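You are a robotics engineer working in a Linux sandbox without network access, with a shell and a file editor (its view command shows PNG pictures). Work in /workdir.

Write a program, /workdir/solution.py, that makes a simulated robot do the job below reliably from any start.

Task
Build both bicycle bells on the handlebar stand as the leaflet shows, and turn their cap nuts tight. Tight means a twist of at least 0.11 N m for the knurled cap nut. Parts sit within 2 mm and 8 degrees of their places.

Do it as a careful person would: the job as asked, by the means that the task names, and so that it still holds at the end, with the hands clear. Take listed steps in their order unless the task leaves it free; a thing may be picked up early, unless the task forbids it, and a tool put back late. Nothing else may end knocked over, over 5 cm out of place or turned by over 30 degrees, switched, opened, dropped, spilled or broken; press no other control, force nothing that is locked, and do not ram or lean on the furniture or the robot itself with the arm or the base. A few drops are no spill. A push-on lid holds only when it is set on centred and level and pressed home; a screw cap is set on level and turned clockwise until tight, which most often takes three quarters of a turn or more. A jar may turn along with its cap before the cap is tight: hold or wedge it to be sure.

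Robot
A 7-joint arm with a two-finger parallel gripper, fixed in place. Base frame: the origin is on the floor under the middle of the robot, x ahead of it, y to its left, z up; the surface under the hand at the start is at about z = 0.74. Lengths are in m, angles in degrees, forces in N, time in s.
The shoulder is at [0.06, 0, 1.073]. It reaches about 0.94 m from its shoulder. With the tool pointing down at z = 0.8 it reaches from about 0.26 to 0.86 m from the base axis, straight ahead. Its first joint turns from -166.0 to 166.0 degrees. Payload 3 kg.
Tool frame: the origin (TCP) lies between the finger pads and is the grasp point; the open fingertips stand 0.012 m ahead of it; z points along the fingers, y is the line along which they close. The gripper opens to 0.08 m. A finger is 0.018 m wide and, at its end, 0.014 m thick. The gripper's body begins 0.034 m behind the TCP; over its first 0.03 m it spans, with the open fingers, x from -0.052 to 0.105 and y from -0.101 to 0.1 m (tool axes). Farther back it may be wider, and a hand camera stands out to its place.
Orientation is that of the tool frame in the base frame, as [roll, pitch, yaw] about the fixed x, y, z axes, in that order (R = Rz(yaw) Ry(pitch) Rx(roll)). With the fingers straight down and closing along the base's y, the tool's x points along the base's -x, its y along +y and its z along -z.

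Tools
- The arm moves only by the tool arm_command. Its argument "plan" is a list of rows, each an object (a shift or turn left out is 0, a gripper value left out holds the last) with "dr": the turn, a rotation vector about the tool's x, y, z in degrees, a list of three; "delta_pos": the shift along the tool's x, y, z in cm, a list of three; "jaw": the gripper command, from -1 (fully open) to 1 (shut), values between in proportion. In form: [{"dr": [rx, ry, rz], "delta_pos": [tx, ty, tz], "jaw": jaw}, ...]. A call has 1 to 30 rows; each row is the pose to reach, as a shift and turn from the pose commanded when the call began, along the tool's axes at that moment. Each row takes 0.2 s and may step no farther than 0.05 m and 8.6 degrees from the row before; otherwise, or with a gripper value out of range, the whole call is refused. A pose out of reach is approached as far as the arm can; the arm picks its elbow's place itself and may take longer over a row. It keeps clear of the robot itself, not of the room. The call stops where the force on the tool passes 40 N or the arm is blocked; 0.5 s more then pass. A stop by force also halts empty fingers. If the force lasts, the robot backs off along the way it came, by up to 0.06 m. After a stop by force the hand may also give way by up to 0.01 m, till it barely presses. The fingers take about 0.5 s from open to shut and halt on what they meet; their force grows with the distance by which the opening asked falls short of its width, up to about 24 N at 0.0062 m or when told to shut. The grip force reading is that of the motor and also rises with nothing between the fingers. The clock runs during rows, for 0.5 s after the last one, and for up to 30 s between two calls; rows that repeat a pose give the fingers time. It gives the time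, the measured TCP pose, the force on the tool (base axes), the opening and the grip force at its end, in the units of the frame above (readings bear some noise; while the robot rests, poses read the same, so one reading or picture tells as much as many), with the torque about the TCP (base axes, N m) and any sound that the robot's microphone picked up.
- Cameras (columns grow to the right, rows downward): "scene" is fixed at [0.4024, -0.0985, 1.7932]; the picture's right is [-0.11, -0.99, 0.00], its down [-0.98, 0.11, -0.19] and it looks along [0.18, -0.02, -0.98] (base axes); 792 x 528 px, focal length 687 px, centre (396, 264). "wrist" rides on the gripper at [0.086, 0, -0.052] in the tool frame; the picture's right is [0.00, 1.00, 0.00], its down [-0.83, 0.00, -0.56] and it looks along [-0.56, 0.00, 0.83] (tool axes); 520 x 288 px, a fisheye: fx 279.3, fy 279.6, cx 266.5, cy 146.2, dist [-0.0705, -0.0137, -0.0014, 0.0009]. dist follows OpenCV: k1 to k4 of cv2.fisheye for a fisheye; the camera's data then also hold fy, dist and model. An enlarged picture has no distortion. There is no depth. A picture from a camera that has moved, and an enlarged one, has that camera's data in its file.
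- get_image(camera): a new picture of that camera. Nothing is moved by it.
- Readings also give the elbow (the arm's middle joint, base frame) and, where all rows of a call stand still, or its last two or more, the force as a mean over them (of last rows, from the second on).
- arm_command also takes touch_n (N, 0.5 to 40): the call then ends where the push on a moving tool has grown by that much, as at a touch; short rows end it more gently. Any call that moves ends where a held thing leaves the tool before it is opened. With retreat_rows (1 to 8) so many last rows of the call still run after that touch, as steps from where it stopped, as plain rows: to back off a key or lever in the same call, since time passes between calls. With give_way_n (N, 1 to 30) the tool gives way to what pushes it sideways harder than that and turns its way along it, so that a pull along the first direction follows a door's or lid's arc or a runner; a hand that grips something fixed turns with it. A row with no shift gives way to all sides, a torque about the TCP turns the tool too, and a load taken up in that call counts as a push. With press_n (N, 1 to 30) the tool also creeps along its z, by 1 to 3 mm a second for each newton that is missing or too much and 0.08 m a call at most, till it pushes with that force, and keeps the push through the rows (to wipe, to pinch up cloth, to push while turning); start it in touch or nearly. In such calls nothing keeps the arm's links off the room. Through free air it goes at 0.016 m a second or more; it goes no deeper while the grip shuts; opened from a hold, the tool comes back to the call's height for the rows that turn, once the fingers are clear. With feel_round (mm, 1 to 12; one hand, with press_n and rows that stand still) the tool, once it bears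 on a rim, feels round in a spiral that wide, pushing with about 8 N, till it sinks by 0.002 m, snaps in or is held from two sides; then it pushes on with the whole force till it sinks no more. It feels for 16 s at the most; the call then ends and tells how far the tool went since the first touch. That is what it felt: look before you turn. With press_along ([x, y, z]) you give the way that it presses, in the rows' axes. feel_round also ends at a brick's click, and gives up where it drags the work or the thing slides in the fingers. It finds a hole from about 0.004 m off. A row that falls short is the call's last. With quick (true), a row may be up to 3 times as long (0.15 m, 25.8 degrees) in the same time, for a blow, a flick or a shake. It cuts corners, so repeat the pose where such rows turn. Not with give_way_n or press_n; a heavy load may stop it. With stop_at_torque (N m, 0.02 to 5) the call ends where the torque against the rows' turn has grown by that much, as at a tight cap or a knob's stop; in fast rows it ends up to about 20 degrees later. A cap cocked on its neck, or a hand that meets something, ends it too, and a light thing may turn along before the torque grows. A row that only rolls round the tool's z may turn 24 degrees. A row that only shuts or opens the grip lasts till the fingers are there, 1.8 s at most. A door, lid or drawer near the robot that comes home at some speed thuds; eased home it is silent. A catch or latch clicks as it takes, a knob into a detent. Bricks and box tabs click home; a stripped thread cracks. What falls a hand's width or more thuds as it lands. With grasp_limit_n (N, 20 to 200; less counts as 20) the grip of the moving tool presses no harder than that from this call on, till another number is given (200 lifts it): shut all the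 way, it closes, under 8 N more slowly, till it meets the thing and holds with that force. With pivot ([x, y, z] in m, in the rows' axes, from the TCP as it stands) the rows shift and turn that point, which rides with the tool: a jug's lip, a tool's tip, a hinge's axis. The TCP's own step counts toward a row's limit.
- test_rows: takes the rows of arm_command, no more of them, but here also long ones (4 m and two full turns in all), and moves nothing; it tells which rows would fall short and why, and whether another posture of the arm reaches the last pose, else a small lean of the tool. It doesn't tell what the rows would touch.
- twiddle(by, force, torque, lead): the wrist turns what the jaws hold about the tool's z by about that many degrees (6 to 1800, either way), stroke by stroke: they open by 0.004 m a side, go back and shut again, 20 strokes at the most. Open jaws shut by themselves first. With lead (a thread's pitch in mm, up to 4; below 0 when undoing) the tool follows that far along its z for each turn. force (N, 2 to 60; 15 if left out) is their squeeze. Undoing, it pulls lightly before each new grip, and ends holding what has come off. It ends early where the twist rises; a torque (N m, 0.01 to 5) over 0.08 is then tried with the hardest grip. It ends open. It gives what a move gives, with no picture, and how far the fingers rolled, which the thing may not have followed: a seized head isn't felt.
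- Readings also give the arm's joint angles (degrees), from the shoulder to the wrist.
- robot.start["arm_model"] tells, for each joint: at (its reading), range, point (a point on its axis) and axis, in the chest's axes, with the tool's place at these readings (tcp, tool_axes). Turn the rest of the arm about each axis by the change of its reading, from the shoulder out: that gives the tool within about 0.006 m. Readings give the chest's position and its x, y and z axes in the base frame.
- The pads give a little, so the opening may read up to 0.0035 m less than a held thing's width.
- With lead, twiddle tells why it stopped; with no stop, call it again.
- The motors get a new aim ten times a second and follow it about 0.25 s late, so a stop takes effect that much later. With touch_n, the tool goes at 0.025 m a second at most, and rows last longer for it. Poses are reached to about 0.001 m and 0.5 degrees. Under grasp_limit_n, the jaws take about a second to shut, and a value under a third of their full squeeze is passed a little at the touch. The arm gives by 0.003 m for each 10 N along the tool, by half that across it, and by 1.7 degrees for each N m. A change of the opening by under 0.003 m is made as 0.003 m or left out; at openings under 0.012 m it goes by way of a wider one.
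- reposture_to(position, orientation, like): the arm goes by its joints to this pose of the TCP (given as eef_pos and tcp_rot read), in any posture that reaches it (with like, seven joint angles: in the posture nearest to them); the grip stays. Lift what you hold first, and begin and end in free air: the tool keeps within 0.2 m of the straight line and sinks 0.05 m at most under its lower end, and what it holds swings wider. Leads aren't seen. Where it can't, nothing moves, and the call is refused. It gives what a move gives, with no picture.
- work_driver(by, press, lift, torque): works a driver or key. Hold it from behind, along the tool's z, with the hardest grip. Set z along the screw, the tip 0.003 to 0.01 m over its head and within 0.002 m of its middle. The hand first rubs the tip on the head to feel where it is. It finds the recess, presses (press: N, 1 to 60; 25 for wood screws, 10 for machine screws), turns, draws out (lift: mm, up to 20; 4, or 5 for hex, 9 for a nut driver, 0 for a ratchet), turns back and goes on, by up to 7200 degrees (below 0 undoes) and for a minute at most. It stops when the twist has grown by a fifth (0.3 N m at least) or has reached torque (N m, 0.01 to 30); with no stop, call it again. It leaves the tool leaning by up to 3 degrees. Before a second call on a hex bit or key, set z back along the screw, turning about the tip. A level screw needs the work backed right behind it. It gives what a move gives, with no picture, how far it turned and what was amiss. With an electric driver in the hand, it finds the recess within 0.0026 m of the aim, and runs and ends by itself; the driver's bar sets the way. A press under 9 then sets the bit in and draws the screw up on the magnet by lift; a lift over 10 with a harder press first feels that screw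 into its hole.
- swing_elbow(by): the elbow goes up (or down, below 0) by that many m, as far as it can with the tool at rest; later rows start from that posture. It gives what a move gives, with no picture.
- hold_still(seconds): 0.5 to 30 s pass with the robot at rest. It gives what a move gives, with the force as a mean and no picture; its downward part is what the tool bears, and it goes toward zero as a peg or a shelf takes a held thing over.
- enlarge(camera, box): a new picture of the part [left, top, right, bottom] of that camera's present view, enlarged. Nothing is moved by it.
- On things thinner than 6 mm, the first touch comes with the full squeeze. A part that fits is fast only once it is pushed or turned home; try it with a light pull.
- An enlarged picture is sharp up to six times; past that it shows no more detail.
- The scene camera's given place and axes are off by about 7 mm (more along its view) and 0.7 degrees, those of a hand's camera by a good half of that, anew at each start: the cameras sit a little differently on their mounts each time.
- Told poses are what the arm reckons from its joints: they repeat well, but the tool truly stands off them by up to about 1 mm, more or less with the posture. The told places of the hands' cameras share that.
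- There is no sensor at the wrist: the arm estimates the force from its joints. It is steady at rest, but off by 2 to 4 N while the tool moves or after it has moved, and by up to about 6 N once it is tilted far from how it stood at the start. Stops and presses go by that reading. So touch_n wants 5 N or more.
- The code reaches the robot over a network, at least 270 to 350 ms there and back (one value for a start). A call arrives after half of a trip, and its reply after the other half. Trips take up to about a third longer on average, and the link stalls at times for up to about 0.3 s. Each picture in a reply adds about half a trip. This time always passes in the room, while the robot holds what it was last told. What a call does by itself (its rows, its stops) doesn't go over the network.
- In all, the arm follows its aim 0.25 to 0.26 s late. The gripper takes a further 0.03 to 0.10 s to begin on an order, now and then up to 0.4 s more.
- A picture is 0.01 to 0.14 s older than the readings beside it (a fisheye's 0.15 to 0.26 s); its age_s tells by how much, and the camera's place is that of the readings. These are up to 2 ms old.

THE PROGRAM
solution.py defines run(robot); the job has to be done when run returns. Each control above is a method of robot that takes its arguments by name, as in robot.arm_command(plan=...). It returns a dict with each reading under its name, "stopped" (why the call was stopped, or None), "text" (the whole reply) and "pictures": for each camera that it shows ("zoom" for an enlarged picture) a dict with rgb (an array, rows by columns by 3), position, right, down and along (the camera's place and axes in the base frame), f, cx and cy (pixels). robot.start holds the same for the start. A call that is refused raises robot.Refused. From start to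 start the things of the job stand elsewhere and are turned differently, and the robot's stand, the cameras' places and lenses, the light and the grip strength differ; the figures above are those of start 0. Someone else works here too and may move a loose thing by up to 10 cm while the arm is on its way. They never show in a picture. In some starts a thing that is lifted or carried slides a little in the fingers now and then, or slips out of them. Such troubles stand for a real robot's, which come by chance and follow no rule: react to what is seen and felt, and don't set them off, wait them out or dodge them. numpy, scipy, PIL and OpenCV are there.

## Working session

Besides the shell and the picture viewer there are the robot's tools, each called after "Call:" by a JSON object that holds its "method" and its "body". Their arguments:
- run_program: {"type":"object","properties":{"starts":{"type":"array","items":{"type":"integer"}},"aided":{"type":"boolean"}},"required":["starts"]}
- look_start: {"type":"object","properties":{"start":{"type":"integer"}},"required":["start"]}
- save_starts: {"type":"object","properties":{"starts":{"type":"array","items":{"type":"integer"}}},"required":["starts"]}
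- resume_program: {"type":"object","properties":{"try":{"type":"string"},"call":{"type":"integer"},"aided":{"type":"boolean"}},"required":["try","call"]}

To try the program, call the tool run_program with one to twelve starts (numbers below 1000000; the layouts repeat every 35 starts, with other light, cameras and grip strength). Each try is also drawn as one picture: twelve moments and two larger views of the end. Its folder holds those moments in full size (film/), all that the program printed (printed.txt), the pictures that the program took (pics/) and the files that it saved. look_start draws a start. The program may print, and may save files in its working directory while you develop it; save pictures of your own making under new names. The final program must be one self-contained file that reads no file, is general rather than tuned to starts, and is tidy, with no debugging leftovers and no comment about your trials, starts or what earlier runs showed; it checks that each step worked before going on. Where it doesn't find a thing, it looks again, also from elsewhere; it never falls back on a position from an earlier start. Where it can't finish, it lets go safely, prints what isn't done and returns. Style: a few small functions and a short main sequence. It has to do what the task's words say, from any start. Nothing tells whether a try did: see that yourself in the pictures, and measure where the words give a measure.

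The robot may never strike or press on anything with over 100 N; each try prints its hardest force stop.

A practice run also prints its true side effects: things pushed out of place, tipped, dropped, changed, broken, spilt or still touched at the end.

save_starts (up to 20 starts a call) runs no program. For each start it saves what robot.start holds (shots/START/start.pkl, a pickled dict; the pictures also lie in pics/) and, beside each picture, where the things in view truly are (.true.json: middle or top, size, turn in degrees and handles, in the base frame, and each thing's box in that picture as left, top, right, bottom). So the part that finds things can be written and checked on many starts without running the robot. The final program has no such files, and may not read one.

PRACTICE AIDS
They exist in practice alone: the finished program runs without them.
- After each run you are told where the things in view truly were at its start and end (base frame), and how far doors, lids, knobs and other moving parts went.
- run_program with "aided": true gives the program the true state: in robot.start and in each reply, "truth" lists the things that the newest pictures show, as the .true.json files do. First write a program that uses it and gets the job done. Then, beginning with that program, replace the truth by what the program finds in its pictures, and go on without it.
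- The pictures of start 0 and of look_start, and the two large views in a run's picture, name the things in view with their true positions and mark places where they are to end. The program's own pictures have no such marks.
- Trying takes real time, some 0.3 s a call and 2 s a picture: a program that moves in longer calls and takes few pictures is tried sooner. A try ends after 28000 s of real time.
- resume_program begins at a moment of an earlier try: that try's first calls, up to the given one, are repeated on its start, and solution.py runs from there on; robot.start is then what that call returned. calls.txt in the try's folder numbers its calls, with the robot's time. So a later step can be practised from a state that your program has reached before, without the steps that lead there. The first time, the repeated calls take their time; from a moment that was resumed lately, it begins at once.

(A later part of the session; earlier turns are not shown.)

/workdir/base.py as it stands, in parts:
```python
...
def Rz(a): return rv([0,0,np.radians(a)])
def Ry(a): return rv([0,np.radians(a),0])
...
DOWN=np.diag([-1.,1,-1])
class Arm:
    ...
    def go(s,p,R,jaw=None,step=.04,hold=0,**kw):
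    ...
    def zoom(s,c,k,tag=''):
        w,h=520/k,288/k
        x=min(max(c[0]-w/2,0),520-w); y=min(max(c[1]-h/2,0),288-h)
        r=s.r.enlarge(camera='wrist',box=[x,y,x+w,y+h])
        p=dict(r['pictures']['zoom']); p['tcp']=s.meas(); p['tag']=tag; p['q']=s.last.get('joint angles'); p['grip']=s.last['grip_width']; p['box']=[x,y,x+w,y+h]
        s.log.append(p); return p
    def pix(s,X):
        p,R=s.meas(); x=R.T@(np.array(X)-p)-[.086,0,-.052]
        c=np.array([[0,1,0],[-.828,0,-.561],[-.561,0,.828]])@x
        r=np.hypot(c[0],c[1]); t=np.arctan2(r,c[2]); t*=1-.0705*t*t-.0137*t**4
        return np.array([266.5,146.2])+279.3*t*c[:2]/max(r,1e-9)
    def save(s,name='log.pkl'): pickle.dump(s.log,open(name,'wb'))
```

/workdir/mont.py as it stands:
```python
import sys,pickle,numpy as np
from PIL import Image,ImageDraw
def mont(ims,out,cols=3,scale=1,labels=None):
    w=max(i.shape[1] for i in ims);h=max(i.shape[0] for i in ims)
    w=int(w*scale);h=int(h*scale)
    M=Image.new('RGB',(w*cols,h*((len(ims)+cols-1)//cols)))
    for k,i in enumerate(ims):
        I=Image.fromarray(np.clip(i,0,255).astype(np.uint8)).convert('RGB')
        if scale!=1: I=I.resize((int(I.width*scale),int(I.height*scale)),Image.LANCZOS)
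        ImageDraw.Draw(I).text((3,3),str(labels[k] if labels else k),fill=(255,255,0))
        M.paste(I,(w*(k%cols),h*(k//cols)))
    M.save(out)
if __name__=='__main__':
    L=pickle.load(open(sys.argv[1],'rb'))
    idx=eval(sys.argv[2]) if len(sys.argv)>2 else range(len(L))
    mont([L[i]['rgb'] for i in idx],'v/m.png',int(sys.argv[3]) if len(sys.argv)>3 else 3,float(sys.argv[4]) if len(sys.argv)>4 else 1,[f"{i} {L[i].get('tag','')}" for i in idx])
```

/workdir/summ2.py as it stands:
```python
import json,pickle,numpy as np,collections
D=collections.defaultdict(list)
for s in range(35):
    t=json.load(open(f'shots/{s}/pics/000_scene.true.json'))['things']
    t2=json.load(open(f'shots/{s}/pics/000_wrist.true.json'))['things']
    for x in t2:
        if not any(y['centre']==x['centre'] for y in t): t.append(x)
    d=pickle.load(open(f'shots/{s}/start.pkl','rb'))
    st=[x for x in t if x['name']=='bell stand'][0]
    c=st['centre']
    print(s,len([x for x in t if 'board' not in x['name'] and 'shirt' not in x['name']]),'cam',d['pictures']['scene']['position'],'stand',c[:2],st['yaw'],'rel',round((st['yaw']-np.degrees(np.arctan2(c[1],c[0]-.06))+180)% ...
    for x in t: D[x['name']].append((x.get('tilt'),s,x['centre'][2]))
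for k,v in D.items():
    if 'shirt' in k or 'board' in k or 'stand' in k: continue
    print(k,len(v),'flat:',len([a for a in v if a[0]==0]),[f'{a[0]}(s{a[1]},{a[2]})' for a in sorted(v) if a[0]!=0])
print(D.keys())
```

View /workdir/v/m.png

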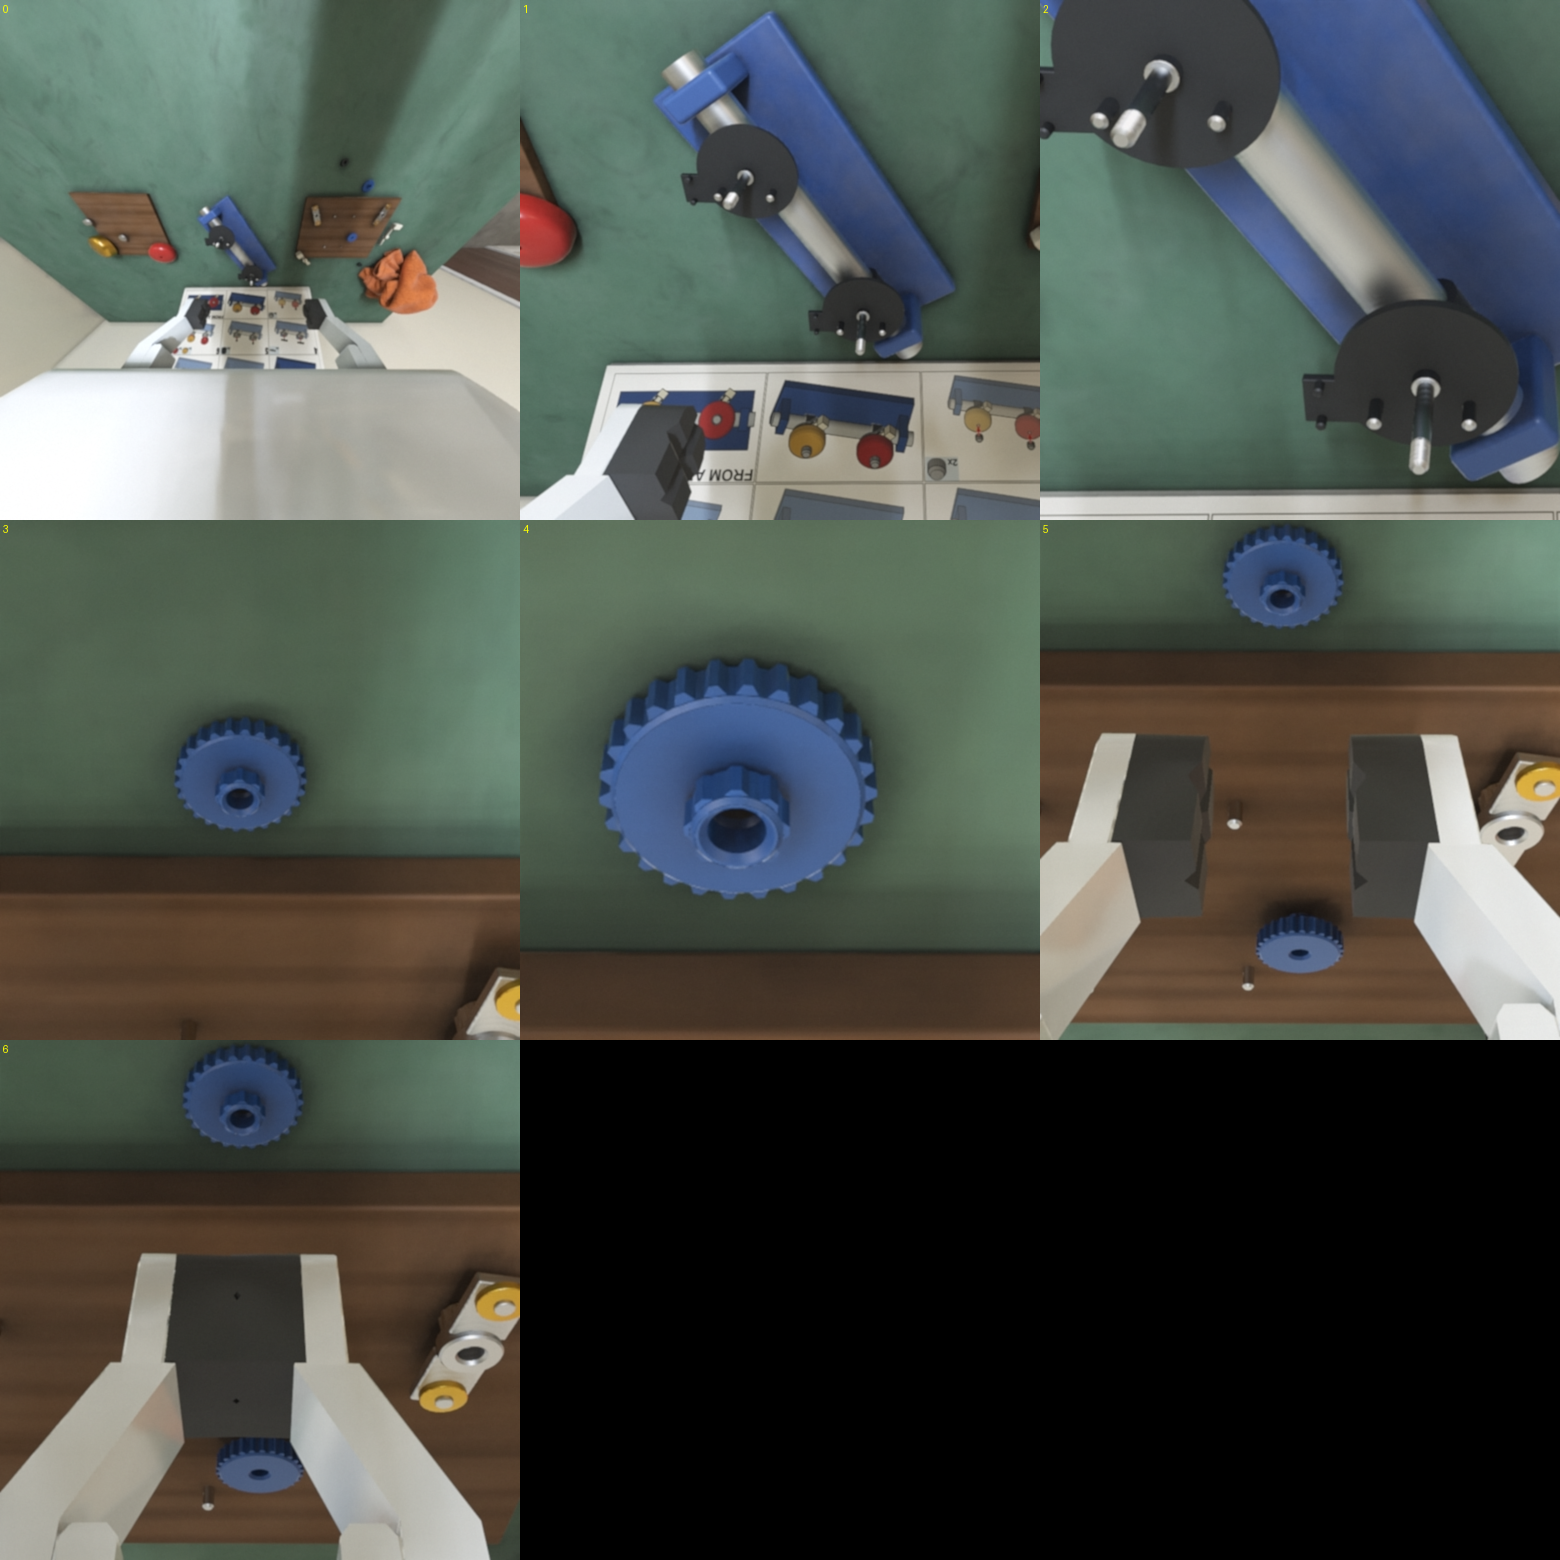

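```bash
cd /workdir; python3 - <<'E'
import pickle,numpy as np
from base import *
for s in range(0,35,3):
    d=pickle.load(open(f'shots/{s}/start.pkl','rb')); w=d['pictures']['wrist']
    R=Rot.from_euler('xyz',d['tcp_rot'],degrees=True).as_matrix()
    print(s,(R.T@(w['position']-d['eef_pos'])).round(4),(R.T@w['along']).round(3),(R.T@w['right']).round(3),w['f'],w['fy'],w['cx'],w['cy'],w['dist'])
E
cat base.py > solution.py; cat >> solution.py <<'E'
def run(robot):
    a=Arm(robot)
    P=np.array([.42,-.1,.74])
    a.go(P+[0,0,.15],DOWN,jaw=.5)
    for t in (0,20,25,30,35,45,60,-30,-40,-45,-50,-55,-60,-70,-80):
        R=Rz(-90 if t>0 else 90)@DOWN@Ry(-t)
        if t in(0,-30): a.go(P+[0,0,.2],DOWN)
        h=max(.034*np.cos(np.radians(t))*-1+abs(np.sin(np.radians(t)))*(.105 if t>0 else .052),.015)+.015+(.03 if abs(t)>=60 else 0)
        a.go(P+[0,0,.13],R); r=a.go(P+[0,0,h],R)
        print(t,'above',r['eef_pos'],r['tcp_rot'],r['stopped'],r['joint angles'],'camz',(R@[1,0,0])[2])
        r=a.go(P+[0,0,.005],R,step=.003,touch_n=6)
        print('   touch',r['eef_pos'],r['wrist_force'],r['wrist_torque'],r['stopped'])
        if t in (30,-50):
            robot.get_image(camera='scene')
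        a.go(P+[0,0,.13],R)
E
```

```text
0 [ 0.0873  0.0004 -0.0515] [-0.561  0.     0.828] [-0.  1. -0.] 279.3 279.6 266.5 146.2 [-0.0705 -0.0137 -0.0014  0.0009]
3 [ 0.087   0.0004 -0.0514] [-0.562 -0.001  0.827] [0.    1.    0.002] 279.3 279.6 266.5 146.2 [-0.0705 -0.0137 -0.0014  0.0009]
6 [ 0.0871  0.0006 -0.0519] [-0.563 -0.001  0.826] [0.    1.    0.001] 279.3 279.6 266.5 146.2 [-0.0705 -0.0137 -0.0014  0.0009]
9 [ 0.0869  0.0007 -0.0516] [-0.563  0.     0.827] [0.001 1.    0.001] 279.3 279.6 266.5 146.2 [-0.0705 -0.0137 -0.0014  0.0009]
12 [ 0.0871  0.0003 -0.0516] [-0.563 -0.001  0.827] [-0.001  1.     0.   ] 279.3 279.6 266.5 146.2 [-0.0705 -0.0137 -0.0014  0.0009]
15 [ 0.087   0.0005 -0.0519] [-0.564 -0.001  0.826] [-0.     1.     0.001] 279.3 279.6 266.5 146.2 [-0.0705 -0.0137 -0.0014  0.0009]
18 [ 0.0871  0.0003 -0.0518] [-0.562 -0.001  0.827] [-0.001  1.     0.001] 279.3 279.6 266.5 146.2 [-0.0705 -0.0137 -0.0014  0.0009]
21 [ 0.0869  0.0004 -0.0517] [-0.563 -0.     0.827] [0.001 1.    0.001] 279.3 279.6 266.5 146.2 [-0.0705 -0.0137 -0.0014  0.0009]
24 [ 0.087   0.0006 -0.0521] [-0.563  0.001  0.826] [ 0.     1.    -0.001] 279.3 279.6 266.5 146.2 [-0.0705 -0.0137 -0.0014  0.0009]
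27 [ 0.0869  0.0005 -0.0518] [-0.563 -0.     0.827] [-0.001  1.    -0.   ] 279.3 279.6 266.5 146.2 [-0.0705 -0.0137 -0.0014  0.0009]
30 [ 0.0871  0.0004 -0.0517] [-0.561 -0.001  0.828] [-0.001  1.     0.001] 279.3 279.6 266.5 146.2 [-0.0705 -0.0137 -0.0014  0.0009]
33 [ 0.0869  0.0005 -0.0516] [-0.563 -0.001  0.827] [0.    1.    0.001] 279.3 279.6 266.5 146.2 [-0.0705 -0.0137 -0.0014  0.0009]
```

Call:
{"method": "run_program", "body": {"starts": [4]}}

```text
start 4: the program ran to its end; ended at 124 s after 65 calls; force stops 0; side effects: none; picture: runs/006_start4/film.png
truly, at the start (base frame, m): bell stand middle [0.707, -0.037, 0.791], turned 32.0 degrees; thumb lever middle [0.72, 0.257, 0.758], turned 5.0 degrees; bell gear middle [0.714, 0.132, 0.754], turned -158.0 degrees; bell striker middle [0.719, 0.188, 0.755], turned -2.0 degrees; bell spacer middle [0.641, 0.225, 0.744], turned -177.0 degrees; red bell dome middle [0.696, -0.39, 0.758], turned -148.0 degrees; thumb lever middle [0.845, 0.183, 0.758], turned -33.0 degrees; bell gear middle [0.702, 0.288, 0.754], turned 103.0 degrees; bell striker middle [0.742, 0.088, 0.746], turned 13.0 degrees; bell spacer middle [0.777, 0.135, 0.754], turned -142.0 degrees; brass bell dome middle [0.755, -0.292, 0.761], turned 60.0 degrees; knurled cap nut middle [0.828, -0.379, 0.756], turned 129.0 degrees; knurled cap nut middle [0.834, -0.308, 0.756], turned 104.0 degrees
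truly, at the end (base frame, m): bell stand middle [0.707, -0.037, 0.791], turned 32.0 degrees; thumb lever middle [0.72, 0.257, 0.758], turned 5.0 degrees; bell gear middle [0.714, 0.132, 0.754], turned -158.0 degrees; bell striker middle [0.719, 0.188, 0.755], turned -2.0 degrees; bell spacer middle [0.641, 0.225, 0.744], turned -177.0 degrees; red bell dome middle [0.696, -0.39, 0.758], turned -148.0 degrees; thumb lever middle [0.845, 0.183, 0.758], turned -33.0 degrees; bell gear middle [0.702, 0.288, 0.754], turned 103.0 degrees; bell striker middle [0.742, 0.088, 0.746], turned 13.0 degrees; bell spacer middle [0.777, 0.135, 0.754], turned -142.0 degrees; brass bell dome middle [0.755, -0.292, 0.761], turned 60.0 degrees; knurled cap nut middle [0.828, -0.379, 0.756], turned 129.0 degrees; knurled cap nut middle [0.834, -0.308, 0.756], turned 104.0 degrees; dome board middle [0.762, -0.314, 0.745], turned -94.0 degrees
far along as the tool got
-40 above [0.4204, -0.0999, 0.7701] [179.9, -40.2, -90.0] None [-52.8, 27.9, 45.6, 149.5, -91.8, 58.7, -16.0] camz 0.6427876096865394
   touch [0.42, -0.1, 0.7552] [-1.9, 1.3, 2.7] [-0.01, -0.21, -0.05] stopped in row 7: the force on the tool changed by as much as was asked; the commanded pose now lies on the row's line, as far along as the tool got
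-45 above [0.4201, -0.1006, 0.7701] [179.9, -44.7, -90.0] None [-50.8, 30.0, 46.1, 148.8, -92.4, 64.9, -13.8] camz 0.7071067811865476
   touch [0.4205, -0.0991, 0.7551] [0.2, 2.1, 0.6] [0.06, 0.03, -0.08] stopped in row 8: the force on the tool changed by as much as was asked; the commanded pose now lies on the row's line, as far along as the tool got
-50 above [0.4196, -0.1005, 0.7726] [179.9, -50.5, -90.0] None [-48.2, 32.3, 46.6, 148.0, -92.5, 72.6, -11.5] camz 0.766044443118978
   touch [0.4197, -0.1012, 0.7547] [-0.6, 0.6, 0.0] [0.11, -0.11, 0.01] stopped in row 9: the force on the tool changed by as much as was asked; the commanded pose now lies on the row's line, as far along as the tool got
-55 above [0.42, -0.1001, 0.7775] [-179.8, -55.1, -90.0] None [-46.0, 33.7, 46.7, 147.4, -92.4, 78.4, -9.9] camz 0.8191520442889918
   touch [0.4205, -0.1, 0.7567] [0.4, 1.6, 1.9] [0.07, -0.23, -0.17] stopped in row 9: the force on the tool changed by as much as was asked; the commanded pose now lies on the row's line, as far along as the tool got
-60 above [0.4195, -0.1002, 0.8126] [180.0, -59.9, -90.1] None [-46.2, 29.0, 50.5, 148.7, -87.8, 82.2, -11.7] camz 0.8660254037844386
   touch [0.4193, -0.1, 0.7624] [-0.3, 0.7, -0.2] [0.05, -0.3, -0.03] stopped in row 19: the force on the tool changed by as much as was asked; the commanded pose now lies on the row's line, as far along as the tool got
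-70 above [0.42, -0.0998, 0.8217] [180.0, -70.3, -90.2] None [-39.3, 33.7, 47.9, 146.1, -87.4, 95.1, -8.4] camz 0.9396926207859083
   touch [0.4204, -0.1001, 0.7737] [0.0, 0.6, 0.5] [0.14, -0.12, -0.22] stopped in row 18: the force on the tool changed by as much as was asked; the commanded pose now lies on the row's line, as far along as the tool got
-80 above [0.4192, -0.0998, 0.8296] [179.8, -80.3, -89.8] None [-32.7, 38.2, 44.5, 143.3, -87.0, 106.4, -5.4] camz 0.9848077530122079
   touch [0.4205, -0.0994, 0.7836] [-0.8, 1.4, 0.0] [0.04, -0.17, -0.06] stopped in row 18: the force on the tool changed by as much as was asked; the commanded pose now lies on the row's line, as far along as the tool got
```

```bash
cd /workdir; cut -c1-150 runs/006_start4/printed.txt | head -17; python3 -c "
from mont import *
import glob
mont([np.array(Image.open(f).convert('RGB')) for f in sorted(glob.glob('runs/006_start4/pics/*scene.png'))[1:]],'v/m.png',2)"
```

```text
0 above [0.42, -0.0998, 0.7698] [-179.9, 0.0, -90.1] None [-2.9, 17.2, -7.2, 157.5, 22.5, 5.7, -122.1] camz 0.0
   touch [0.42, -0.1004, 0.7524] [1.0, -0.1, 0.4] [0.25, 0.2, 0.12] stopped in row 9: the force on the tool changed by as much as was asked; the comma
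20 above [0.4206, -0.1, 0.7697] [179.9, 20.2, 90.0] None [-124.4, -35.5, 134.6, 155.1, 53.1, 6.2, 51.6] camz -0.34202014332566866
   touch [0.4199, -0.0994, 0.755] [0.7, -0.2, 0.6] [0.2, 0.05, -0.03] stopped in row 7: the force on the tool changed by as much as was asked; the com
25 above [0.4199, -0.1003, 0.7693] [-179.8, 24.9, 90.0] None [-119.4, -39.6, 132.1, 155.5, 48.9, 6.2, 59.0] camz -0.42261826174069944
   touch [0.4196, -0.1002, 0.7549] [-0.8, -0.1, 0.1] [0.33, -0.06, -0.04] stopped in row 7: the force on the tool changed by as much as was asked; the
30 above [0.4198, -0.0995, 0.7778] [179.8, 30.4, 89.8] None [-111.0, -44.5, 127.5, 156.3, 46.1, 8.1, 66.0] camz -0.49999999999999994
   touch [0.4205, -0.1002, 0.7551] [-0.7, 0.7, -0.2] [-0.1, -0.16, 0.02] stopped in row 10: the force on the tool changed by as much as was asked; the
35 above [0.4201, -0.1, 0.7874] [179.7, 34.9, 89.9] None [-104.5, -48.9, 123.9, 156.8, 43.9, 10.8, 70.7] camz -0.573576436351046
   touch [0.4197, -0.1001, 0.7555] [0.7, 1.1, 1.2] [-0.19, -0.13, 0.03] stopped in row 13: the force on the tool changed by as much as was asked; the 
45 above [0.4206, -0.0996, 0.8048] [179.8, 45.1, 89.9] None [-93.2, -59.6, 119.4, 156.7, 40.3, 17.9, 79.6] camz -0.7071067811865476
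   touch [0.4199, -0.0997, 0.7727] [0.0, -0.4, 0.2] [0.09, -0.07, -0.05] stopped in row 13: the force on the tool changed by as much as was asked; the
60 above [0.4205, -0.1001, 0.8592] [179.7, 60.1, 89.8] None [-78.9, -73.1, 112.5, 157.5, 32.6, 30.5, 87.7] camz -0.8660254037844386
   touch [0.4205, -0.1001, 0.7997] [-1.0, 2.7, 0.6] [-0.11, -0.28, -0.02] stopped in row 22: the force on the tool changed by as much as was asked; th
-30 above [0.4196, -0.1001, 0.77] [180.0, -30.4, -89.8] None [-55.2, 24.0, 42.2, 150.6, -89.9, 44.7, -21.6] camz 0.49999999999999994
   touch [0.4195, -0.1003, 0.7551] [0.6, 0.6, -0.2] [0.12, 0.1, -0.02] stopped in row 8: the force on the tool changed by as much as was asked; the co
-40 above [0.4204, -0.0999, 0.7701] [179.9, -40.2, -90.0] None [-52.8, 27.9, 45.6, 149.5, -91.8, 58.7, -16.0] camz 0.6427876096865394
```

View /workdir/v/m.png

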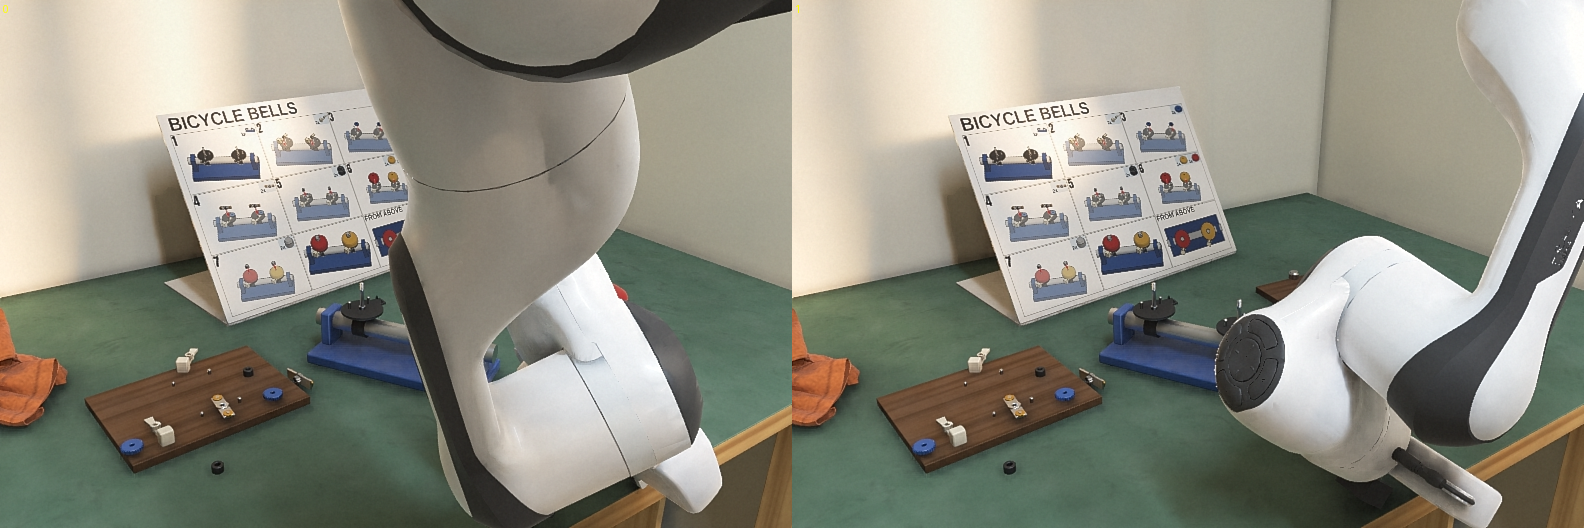

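```bash
cd /workdir
cat base.py > solution.py; cat >> solution.py <<'E'
def run(robot):
    a=Arm(robot)
    p=a.p.copy(); a.go([.5,.1,1.0],DOWN)
    T=robot.get_image(camera='scene')['truth']
    S=[t for t in T if t['name']=='bell stand'][0]
    c=np.array(S['centre']); az=np.degrees(np.arctan2(c[1],c[0]-.06))
    a.go([c[0]-.15,c[1],.95],Rz(az)@DOWN)
    for j,k in ((-1,1.8),(0,3),(.5,4),(1,5)):
        a.go(a.p,a.R,jaw=j,hold=3); a.zoom(a.pix(a.p),k,'fing')
    a.jaw=-1
    for b in (-1,1):
        B=c+Rz(S['yaw'])@[b*.055,0,.03]
        for y in (-80,-30,30,80):
            a.go(B+[0,0,.075],Rz(az+y)@DOWN,hold=1); a.zoom(a.pix(B),3.5,'bell')
        R=Rz(az)@DOWN
        a.go(B+[0,0,.075]+R@[-.075,0,0],R,hold=1); a.zoom(a.pix(B),3.5,'bell')
    for y in (-80,0,80):
        a.go(c+[0,0,.17],Rz(az+y)@DOWN,hold=1); a.zoom(a.pix(c),2,'stand')
    for t in sorted(T,key=lambda t:np.arctan2(t['centre'][1],t['centre'][0])):
        if 'size' not in t or t['size'][0]>.1: continue
        X=np.array(t['centre']); az=np.degrees(np.arctan2(X[1],X[0]-.06))
        if np.hypot(X[0]-.06,X[1])>.79: continue
        k=6 if t['size'][0]<.03 else 3.5
        a.go([*a.p[:2],.92],a.R); a.go([*X[:2],.92],Rz(az)@DOWN)
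        h=.065 if np.linalg.norm(X-c)>.25 else .085
        for y in (-60,0,60):
            a.go(X+[0,0,h],Rz(az+y)@DOWN,hold=1); a.zoom(a.pix(X),k,t['name']+' %s'%t['tilt'])['truth']=t
        R=Rz(az+60)@DOWN
        a.go(X+[0,0,h]+R@[-.06,0,0],R,hold=1); a.zoom(a.pix(X),k,t['name'])['truth']=t
    a.log[0]['all']=T
    a.save()
E
```

```text
(no output)
```

Call:
{"method": "run_program", "body": {"starts": [0,25,5], "aided": true}}

```text
start 0: the program ran to its end; ended at 240 s after 147 calls; force stops 0; side effects: none; picture: runs/007_start0/film.png
truly, at the start (base frame, m): bell stand middle [0.659, -0.195, 0.791], turned 31.0 degrees; thumb lever middle [0.695, -0.027, 0.758], turned 46.0 degrees; bell gear middle [0.525, 0.073, 0.744], turned -17.0 degrees; bell striker middle [0.58, -0.024, 0.755], turned 24.0 degrees; bell spacer middle [0.487, 0.009, 0.744], turned 173.0 degrees; red bell dome middle [0.679, -0.403, 0.76], turned -107.0 degrees; thumb lever middle [0.628, 0.175, 0.746], turned -5.0 degrees; bell gear middle [0.631, 0.076, 0.754], turned 162.0 degrees; bell striker middle [0.578, 0.119, 0.755], turned 169.0 degrees; bell spacer middle [0.722, 0.145, 0.744], turned -27.0 degrees; brass bell dome middle [0.659, -0.55, 0.76], turned -161.0 degrees; knurled cap nut middle [0.634, -0.481, 0.756], turned 170.0 degrees; knurled cap nut middle [0.596, -0.537, 0.756], turned 179.0 degrees; bell works board middle [0.62, 0.05, 0.748], turned -90.0 degrees; orange t-shirt middle [0.779, 0.27, 0.772], its own corners (two of the hem, then the upper outer ends) [[0.764, 0.355, 0.742], [0.783, 0.278, 0.741], [0.681, 0.221, 0.741], [0.853, 0.326, 0.741]], the middle of its top edge [0.751, 0.18, 0.742], 21% lying open
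truly, at the end (base frame, m): bell stand middle [0.659, -0.195, 0.791], turned 31.0 degrees; thumb lever middle [0.695, -0.027, 0.758], turned 46.0 degrees; bell striker middle [0.58, -0.024, 0.755], turned 24.0 degrees; red bell dome middle [0.679, -0.403, 0.76], turned -107.0 degrees; thumb lever middle [0.628, 0.175, 0.746], turned -5.0 degrees; bell gear middle [0.669, 0.111, 0.754], turned 161.0 degrees; bell striker middle [0.578, 0.119, 0.755], turned 169.0 degrees; bell spacer middle [0.722, 0.145, 0.744], turned -27.0 degrees; brass bell dome middle [0.659, -0.55, 0.76], turned -161.0 degrees; knurled cap nut middle [0.634, -0.481, 0.756], turned 170.0 degrees; knurled cap nut middle [0.596, -0.537, 0.756], turned 179.0 degrees; orange t-shirt middle [0.779, 0.27, 0.772], its own corners (two of the hem, then the upper outer ends) [[0.764, 0.355, 0.742], [0.783, 0.278, 0.741], [0.681, 0.221, 0.741], [0.853, 0.326, 0.741]], the middle of its top edge [0.751, 0.18, 0.742], 21% lying open; bell works board middle [0.62, 0.05, 0.748], turned -90.0 degrees

start 25: the program ran to its end; ended at 251 s after 157 calls; force stops 0; side effects: none; picture: runs/007_start25/film.png
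truly, at the start (base frame, m): bell stand middle [0.675, -0.063, 0.791], turned -62.0 degrees; thumb lever middle [0.58, 0.277, 0.754], turned -155.0 degrees; bell gear middle [0.538, 0.22, 0.744], turned 52.0 degrees; bell striker middle [0.584, 0.148, 0.746], turned -132.0 degrees; bell spacer middle [0.54, 0.132, 0.744], turned -66.0 degrees; red bell dome middle [0.714, -0.302, 0.761], turned 61.0 degrees; thumb lever middle [0.661, 0.259, 0.758], turned -134.0 degrees; bell gear middle [0.729, 0.202, 0.754], turned -48.0 degrees; bell striker middle [0.661, 0.081, 0.745], turned 18.0 degrees; bell spacer middle [0.708, 0.125, 0.754], turned 90.0 degrees; brass bell dome middle [0.631, -0.287, 0.761], turned -5.0 degrees; knurled cap nut middle [0.585, -0.389, 0.747], turned 168.0 degrees; knurled cap nut middle [0.586, -0.223, 0.746], turned 96.0 degrees; bell works board middle [0.67, 0.2, 0.748], turned -90.0 degrees
truly, at the end (base frame, m): bell stand middle [0.675, -0.063, 0.791], turned -62.0 degrees; thumb lever middle [0.58, 0.277, 0.754], turned -155.0 degrees; bell gear middle [0.538, 0.22, 0.744], turned 52.0 degrees; bell striker middle [0.584, 0.148, 0.746], turned -132.0 degrees; bell spacer middle [0.54, 0.132, 0.744], turned -66.0 degrees; red bell dome middle [0.714, -0.302, 0.761], turned 61.0 degrees; thumb lever middle [0.661, 0.259, 0.758], turned -134.0 degrees; bell gear middle [0.729, 0.202, 0.754], turned -48.0 degrees; bell striker middle [0.661, 0.081, 0.745], turned 18.0 degrees; bell spacer middle [0.708, 0.125, 0.754], turned 90.0 degrees; brass bell dome middle [0.631, -0.287, 0.761], turned -5.0 degrees; knurled cap nut middle [0.496, -0.407, 0.747], turned 168.0 degrees; knurled cap nut middle [0.586, -0.223, 0.746], turned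 96.0 degrees; bell works board middle [0.67, 0.2, 0.748], turned -90.0 degrees; orange t-shirt middle [0.829, 0.42, 0.772], its own corners (two of the hem, then the upper outer ends) [[0.814, 0.505, 0.742], [0.833, 0.428, 0.741], [0.731, 0.371, 0.741], [0.903, 0.476, 0.741]], the middle of its top edge [0.801, 0.33, 0.742], 21% lying open

start 5: the program ran to its end; ended at 250 s after 157 calls; force stops 0; side effects: none; picture: runs/007_start5/film.png
truly, at the start (base frame, m): bell stand middle [0.618, -0.01, 0.791], turned -63.0 degrees; thumb lever middle [0.592, 0.319, 0.758], turned -7.0 degrees; bell gear middle [0.463, 0.187, 0.744], turned 70.0 degrees; bell striker middle [0.533, 0.191, 0.747], turned -35.0 degrees; bell spacer middle [0.493, 0.259, 0.744], turned -168.0 degrees; red bell dome middle [0.658, -0.225, 0.761], turned 90.0 degrees; thumb lever middle [0.621, 0.388, 0.746], turned 156.0 degrees; bell gear middle [0.662, 0.263, 0.754], turned 83.0 degrees; bell striker middle [0.629, 0.202, 0.755], turned -143.0 degrees; bell spacer middle [0.546, 0.356, 0.746], turned -99.0 degrees; brass bell dome middle [0.582, -0.225, 0.761], turned 90.0 degrees; knurled cap nut middle [0.547, -0.304, 0.756], turned -40.0 degrees; knurled cap nut middle [0.551, -0.339, 0.756], turned 70.0 degrees; dome board middle [0.62, -0.26, 0.745], turned -90.0 degrees
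truly, at the end (base frame, m): bell stand middle [0.618, -0.01, 0.791], turned -63.0 degrees; thumb lever middle [0.592, 0.319, 0.758], turned -7.0 degrees; bell gear middle [0.463, 0.187, 0.744], turned 70.0 degrees; bell striker middle [0.533, 0.191, 0.747], turned -35.0 degrees; bell spacer middle [0.493, 0.259, 0.744], turned -168.0 degrees; red bell dome middle [0.658, -0.225, 0.761], turned 90.0 degrees; thumb lever middle [0.621, 0.388, 0.746], turned 156.0 degrees; bell gear middle [0.662, 0.263, 0.754], turned 83.0 degrees; bell striker middle [0.629, 0.202, 0.755], turned -143.0 degrees; bell spacer middle [0.546, 0.356, 0.746], turned -99.0 degrees; brass bell dome middle [0.582, -0.225, 0.761], turned 90.0 degrees; knurled cap nut middle [0.547, -0.304, 0.756], turned -40.0 degrees; knurled cap nut middle [0.551, -0.339, 0.756], turned 70.0 degrees; bell works board middle [0.623, 0.255, 0.748], turned -97.0 degrees; orange t-shirt middle [0.779, 0.47, 0.772], its own corners (two of the hem, then the upper outer ends) [[0.764, 0.555, 0.742], [0.783, 0.478, 0.741], [0.681, 0.421, 0.741], [0.853, 0.526, 0.741]], the middle of its top edge [0.751, 0.38, 0.742], 21% lying open
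```

```bash
ls -la --time-style=full-iso /workdir/runs/*/log.pkl
```

```text
-rw-r--r-- 1 agent agent  5683132 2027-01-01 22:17:17.411914775 +0000 /workdir/runs/005_start0/log.pkl
-rw-r--r-- 1 agent agent 49528236 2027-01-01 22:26:40.987938546 +0000 /workdir/runs/007_start0/log.pkl
-rw-r--r-- 1 agent agent 52775428 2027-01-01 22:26:56.367939194 +0000 /workdir/runs/007_start25/log.pkl
-rw-r--r-- 1 agent agent 52775521 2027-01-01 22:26:56.243939189 +0000 /workdir/runs/007_start5/log.pkl
```

```bash
cd /workdir; python3 -c "
import pickle
for s in (0,25,5):
    L=pickle.load(open(f'runs/007_start{s}/log.pkl','rb'))
    print(s,[(i,p['tag']) for i,p in enumerate(L) if 'truth' in p and p['tag'][-1].isdigit()][::3])
"; python3 mont.py runs/007_start0/log.pkl "range(0,16)" 4 0.9
```

```text
0 [(17, 'knurled cap nut 0'), (21, 'knurled cap nut 0'), (25, 'red bell dome 19'), (29, 'bell striker 0'), (33, 'thumb lever 0'), (37, 'bell spacer 0'), (41, 'bell gear 0'), (45, 'bell gear 180'), (49, 'bell spacer 180'), (53, 'bell striker 0'), (57, 'thumb lever 90')]
25 [(17, 'knurled cap nut 89'), (21, 'brass bell dome 0'), (25, 'red bell dome 0'), (29, 'knurled cap nut 0'), (33, 'bell striker 180'), (37, 'bell spacer 0'), (41, 'bell spacer 0'), (45, 'bell striker 18'), (49, 'bell gear 0'), (53, 'thumb lever 0'), (57, 'bell gear 0'), (61, 'thumb lever 15')]
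5 [(17, 'knurled cap nut 0'), (21, 'knurled cap nut 0'), (25, 'brass bell dome 0'), (29, 'red bell dome 0'), (33, 'bell striker 0'), (37, 'bell striker 20'), (41, 'bell gear 0'), (45, 'bell gear 0'), (49, 'bell spacer 0'), (53, 'thumb lever 0'), (57, 'thumb lever 90'), (61, 'bell spacer 90')]
```

View /workdir/v/m.png

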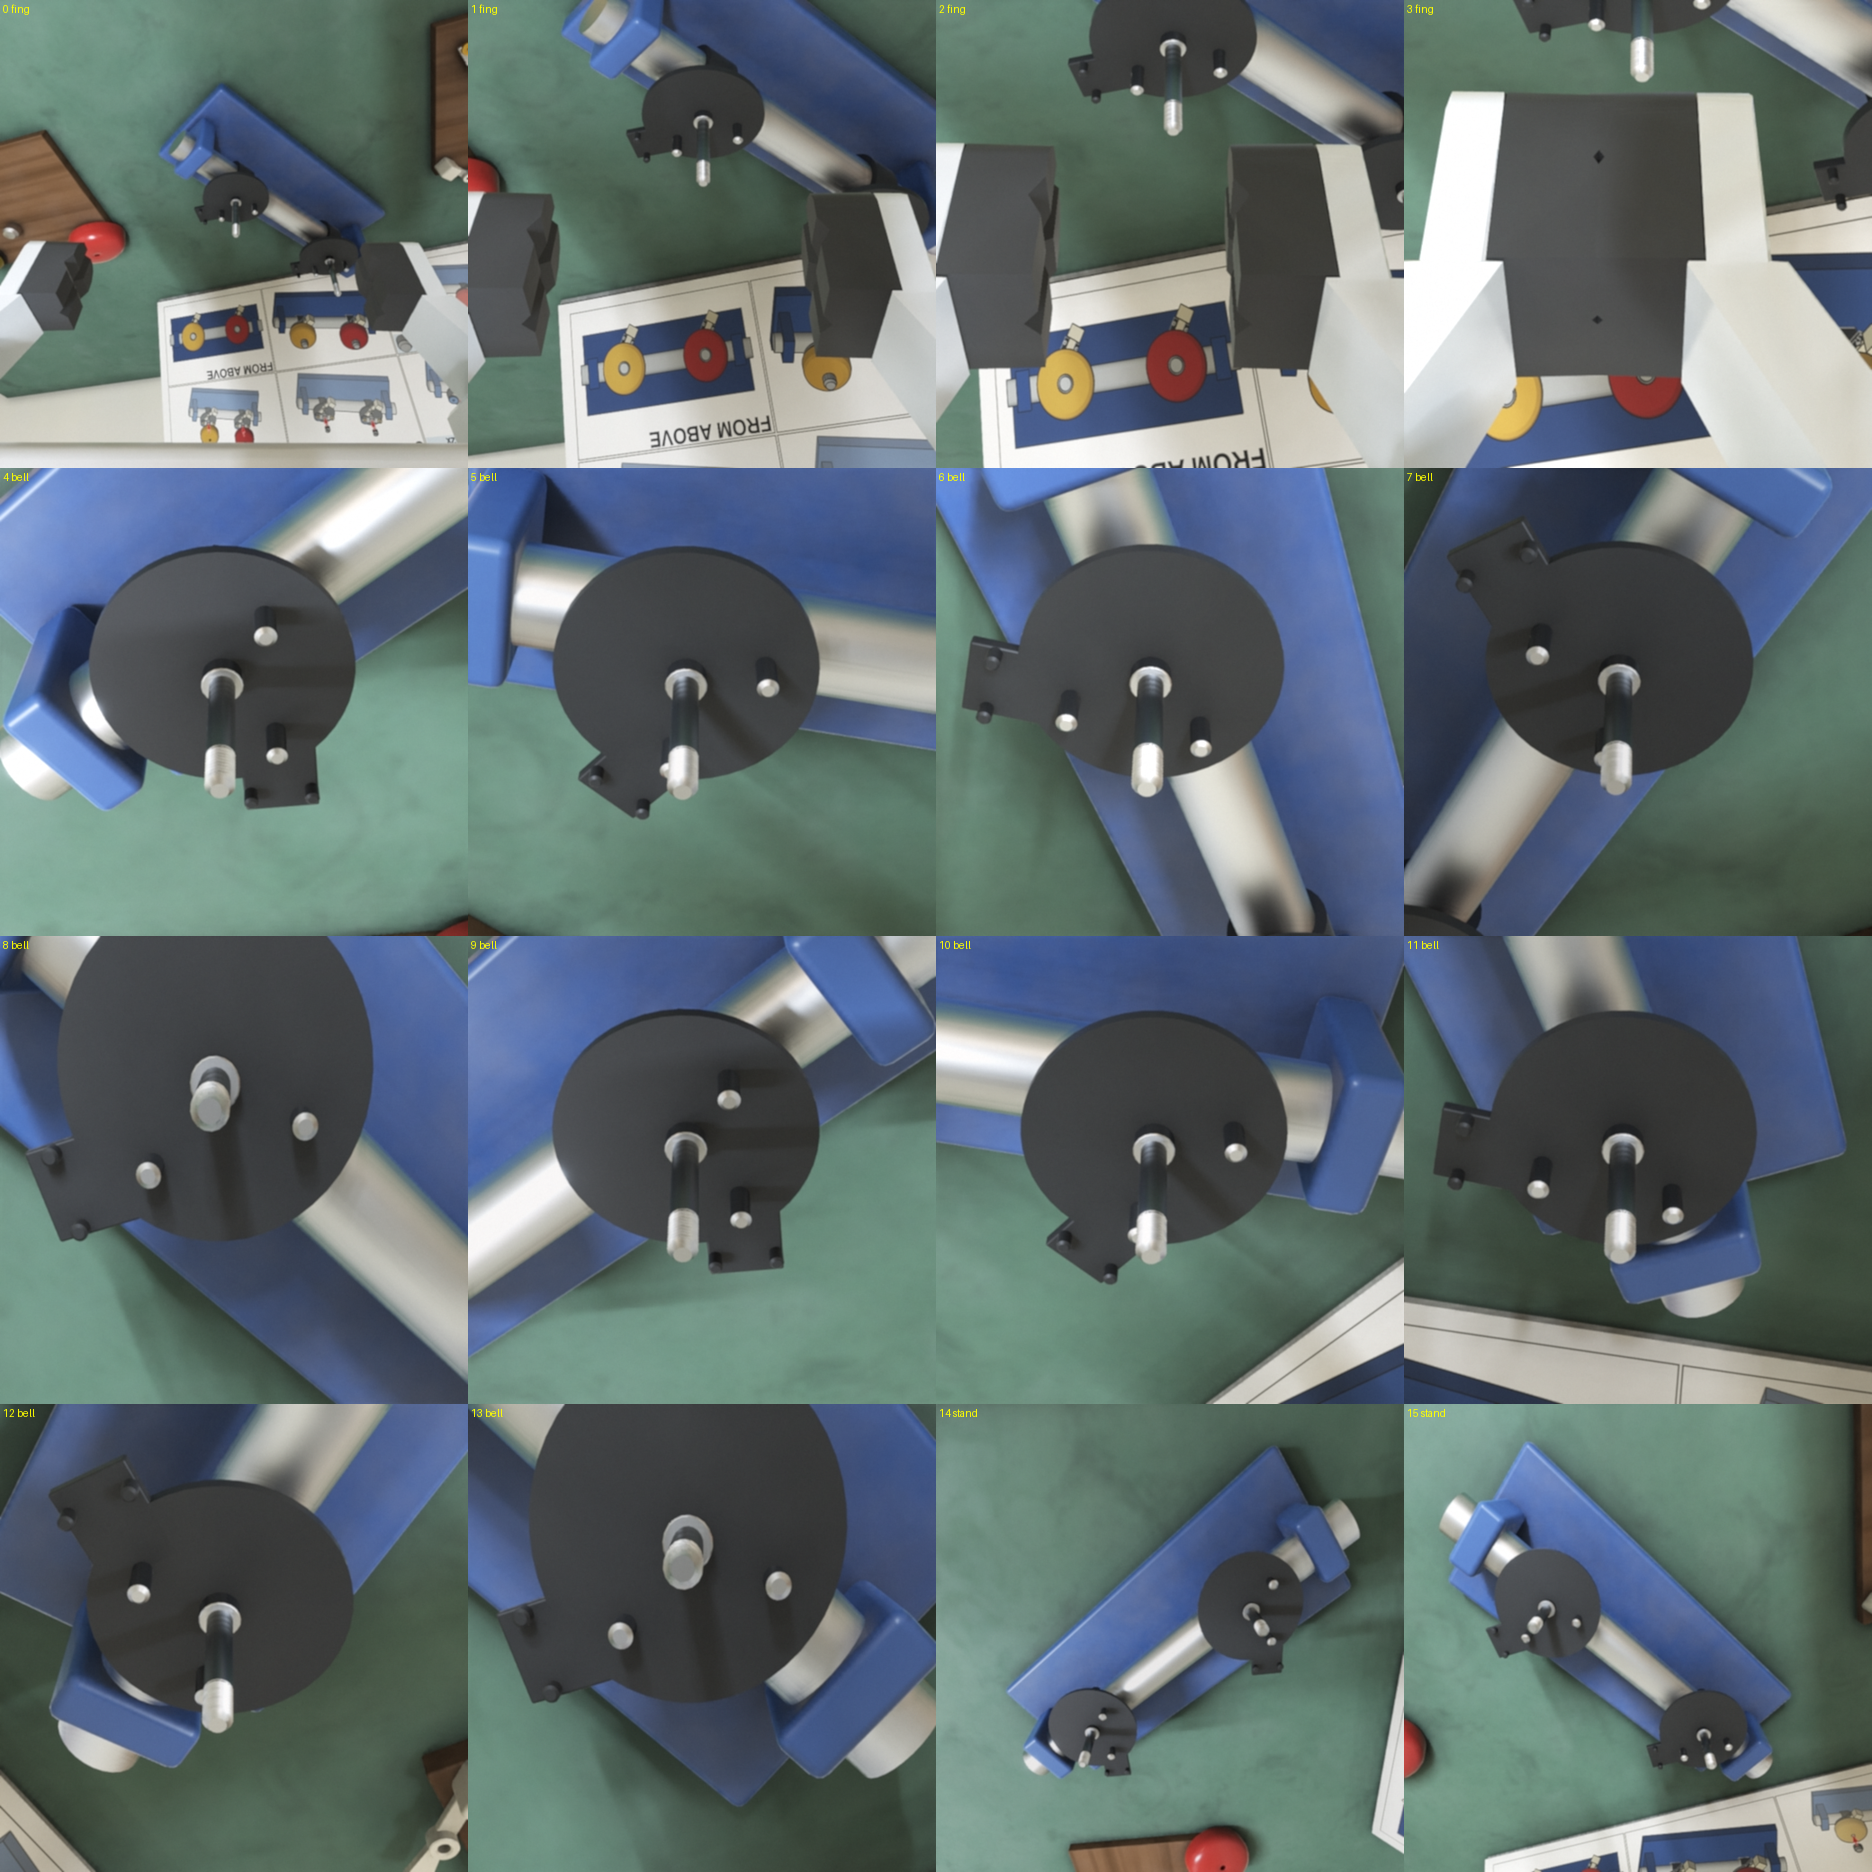

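```bash
cd /workdir; python3 - <<'E'
from mont import *
L={s:pickle.load(open(f'runs/007_start{s}/log.pkl','rb')) for s in (0,25,5)}
sel=[(0,33),(0,35),(0,36),(0,57),(0,58),(0,60),(0,29),(0,30),(0,32),(25,33),(25,35),(25,45),(25,47),(0,17),(0,20),(25,29),(25,32),(25,17),(25,18),(0,25),(25,21),(25,24),(5,61),(5,63),(0,49),(0,37),(25,49),(25,52),(5,41),(25,61)]
mont([L[s][i]['rgb'][70:450,70:450] for s,i in sel],'v/m.png',6,.86,[f'{s}:{i}' for s,i in sel])
E
```

```text
(no output)
```

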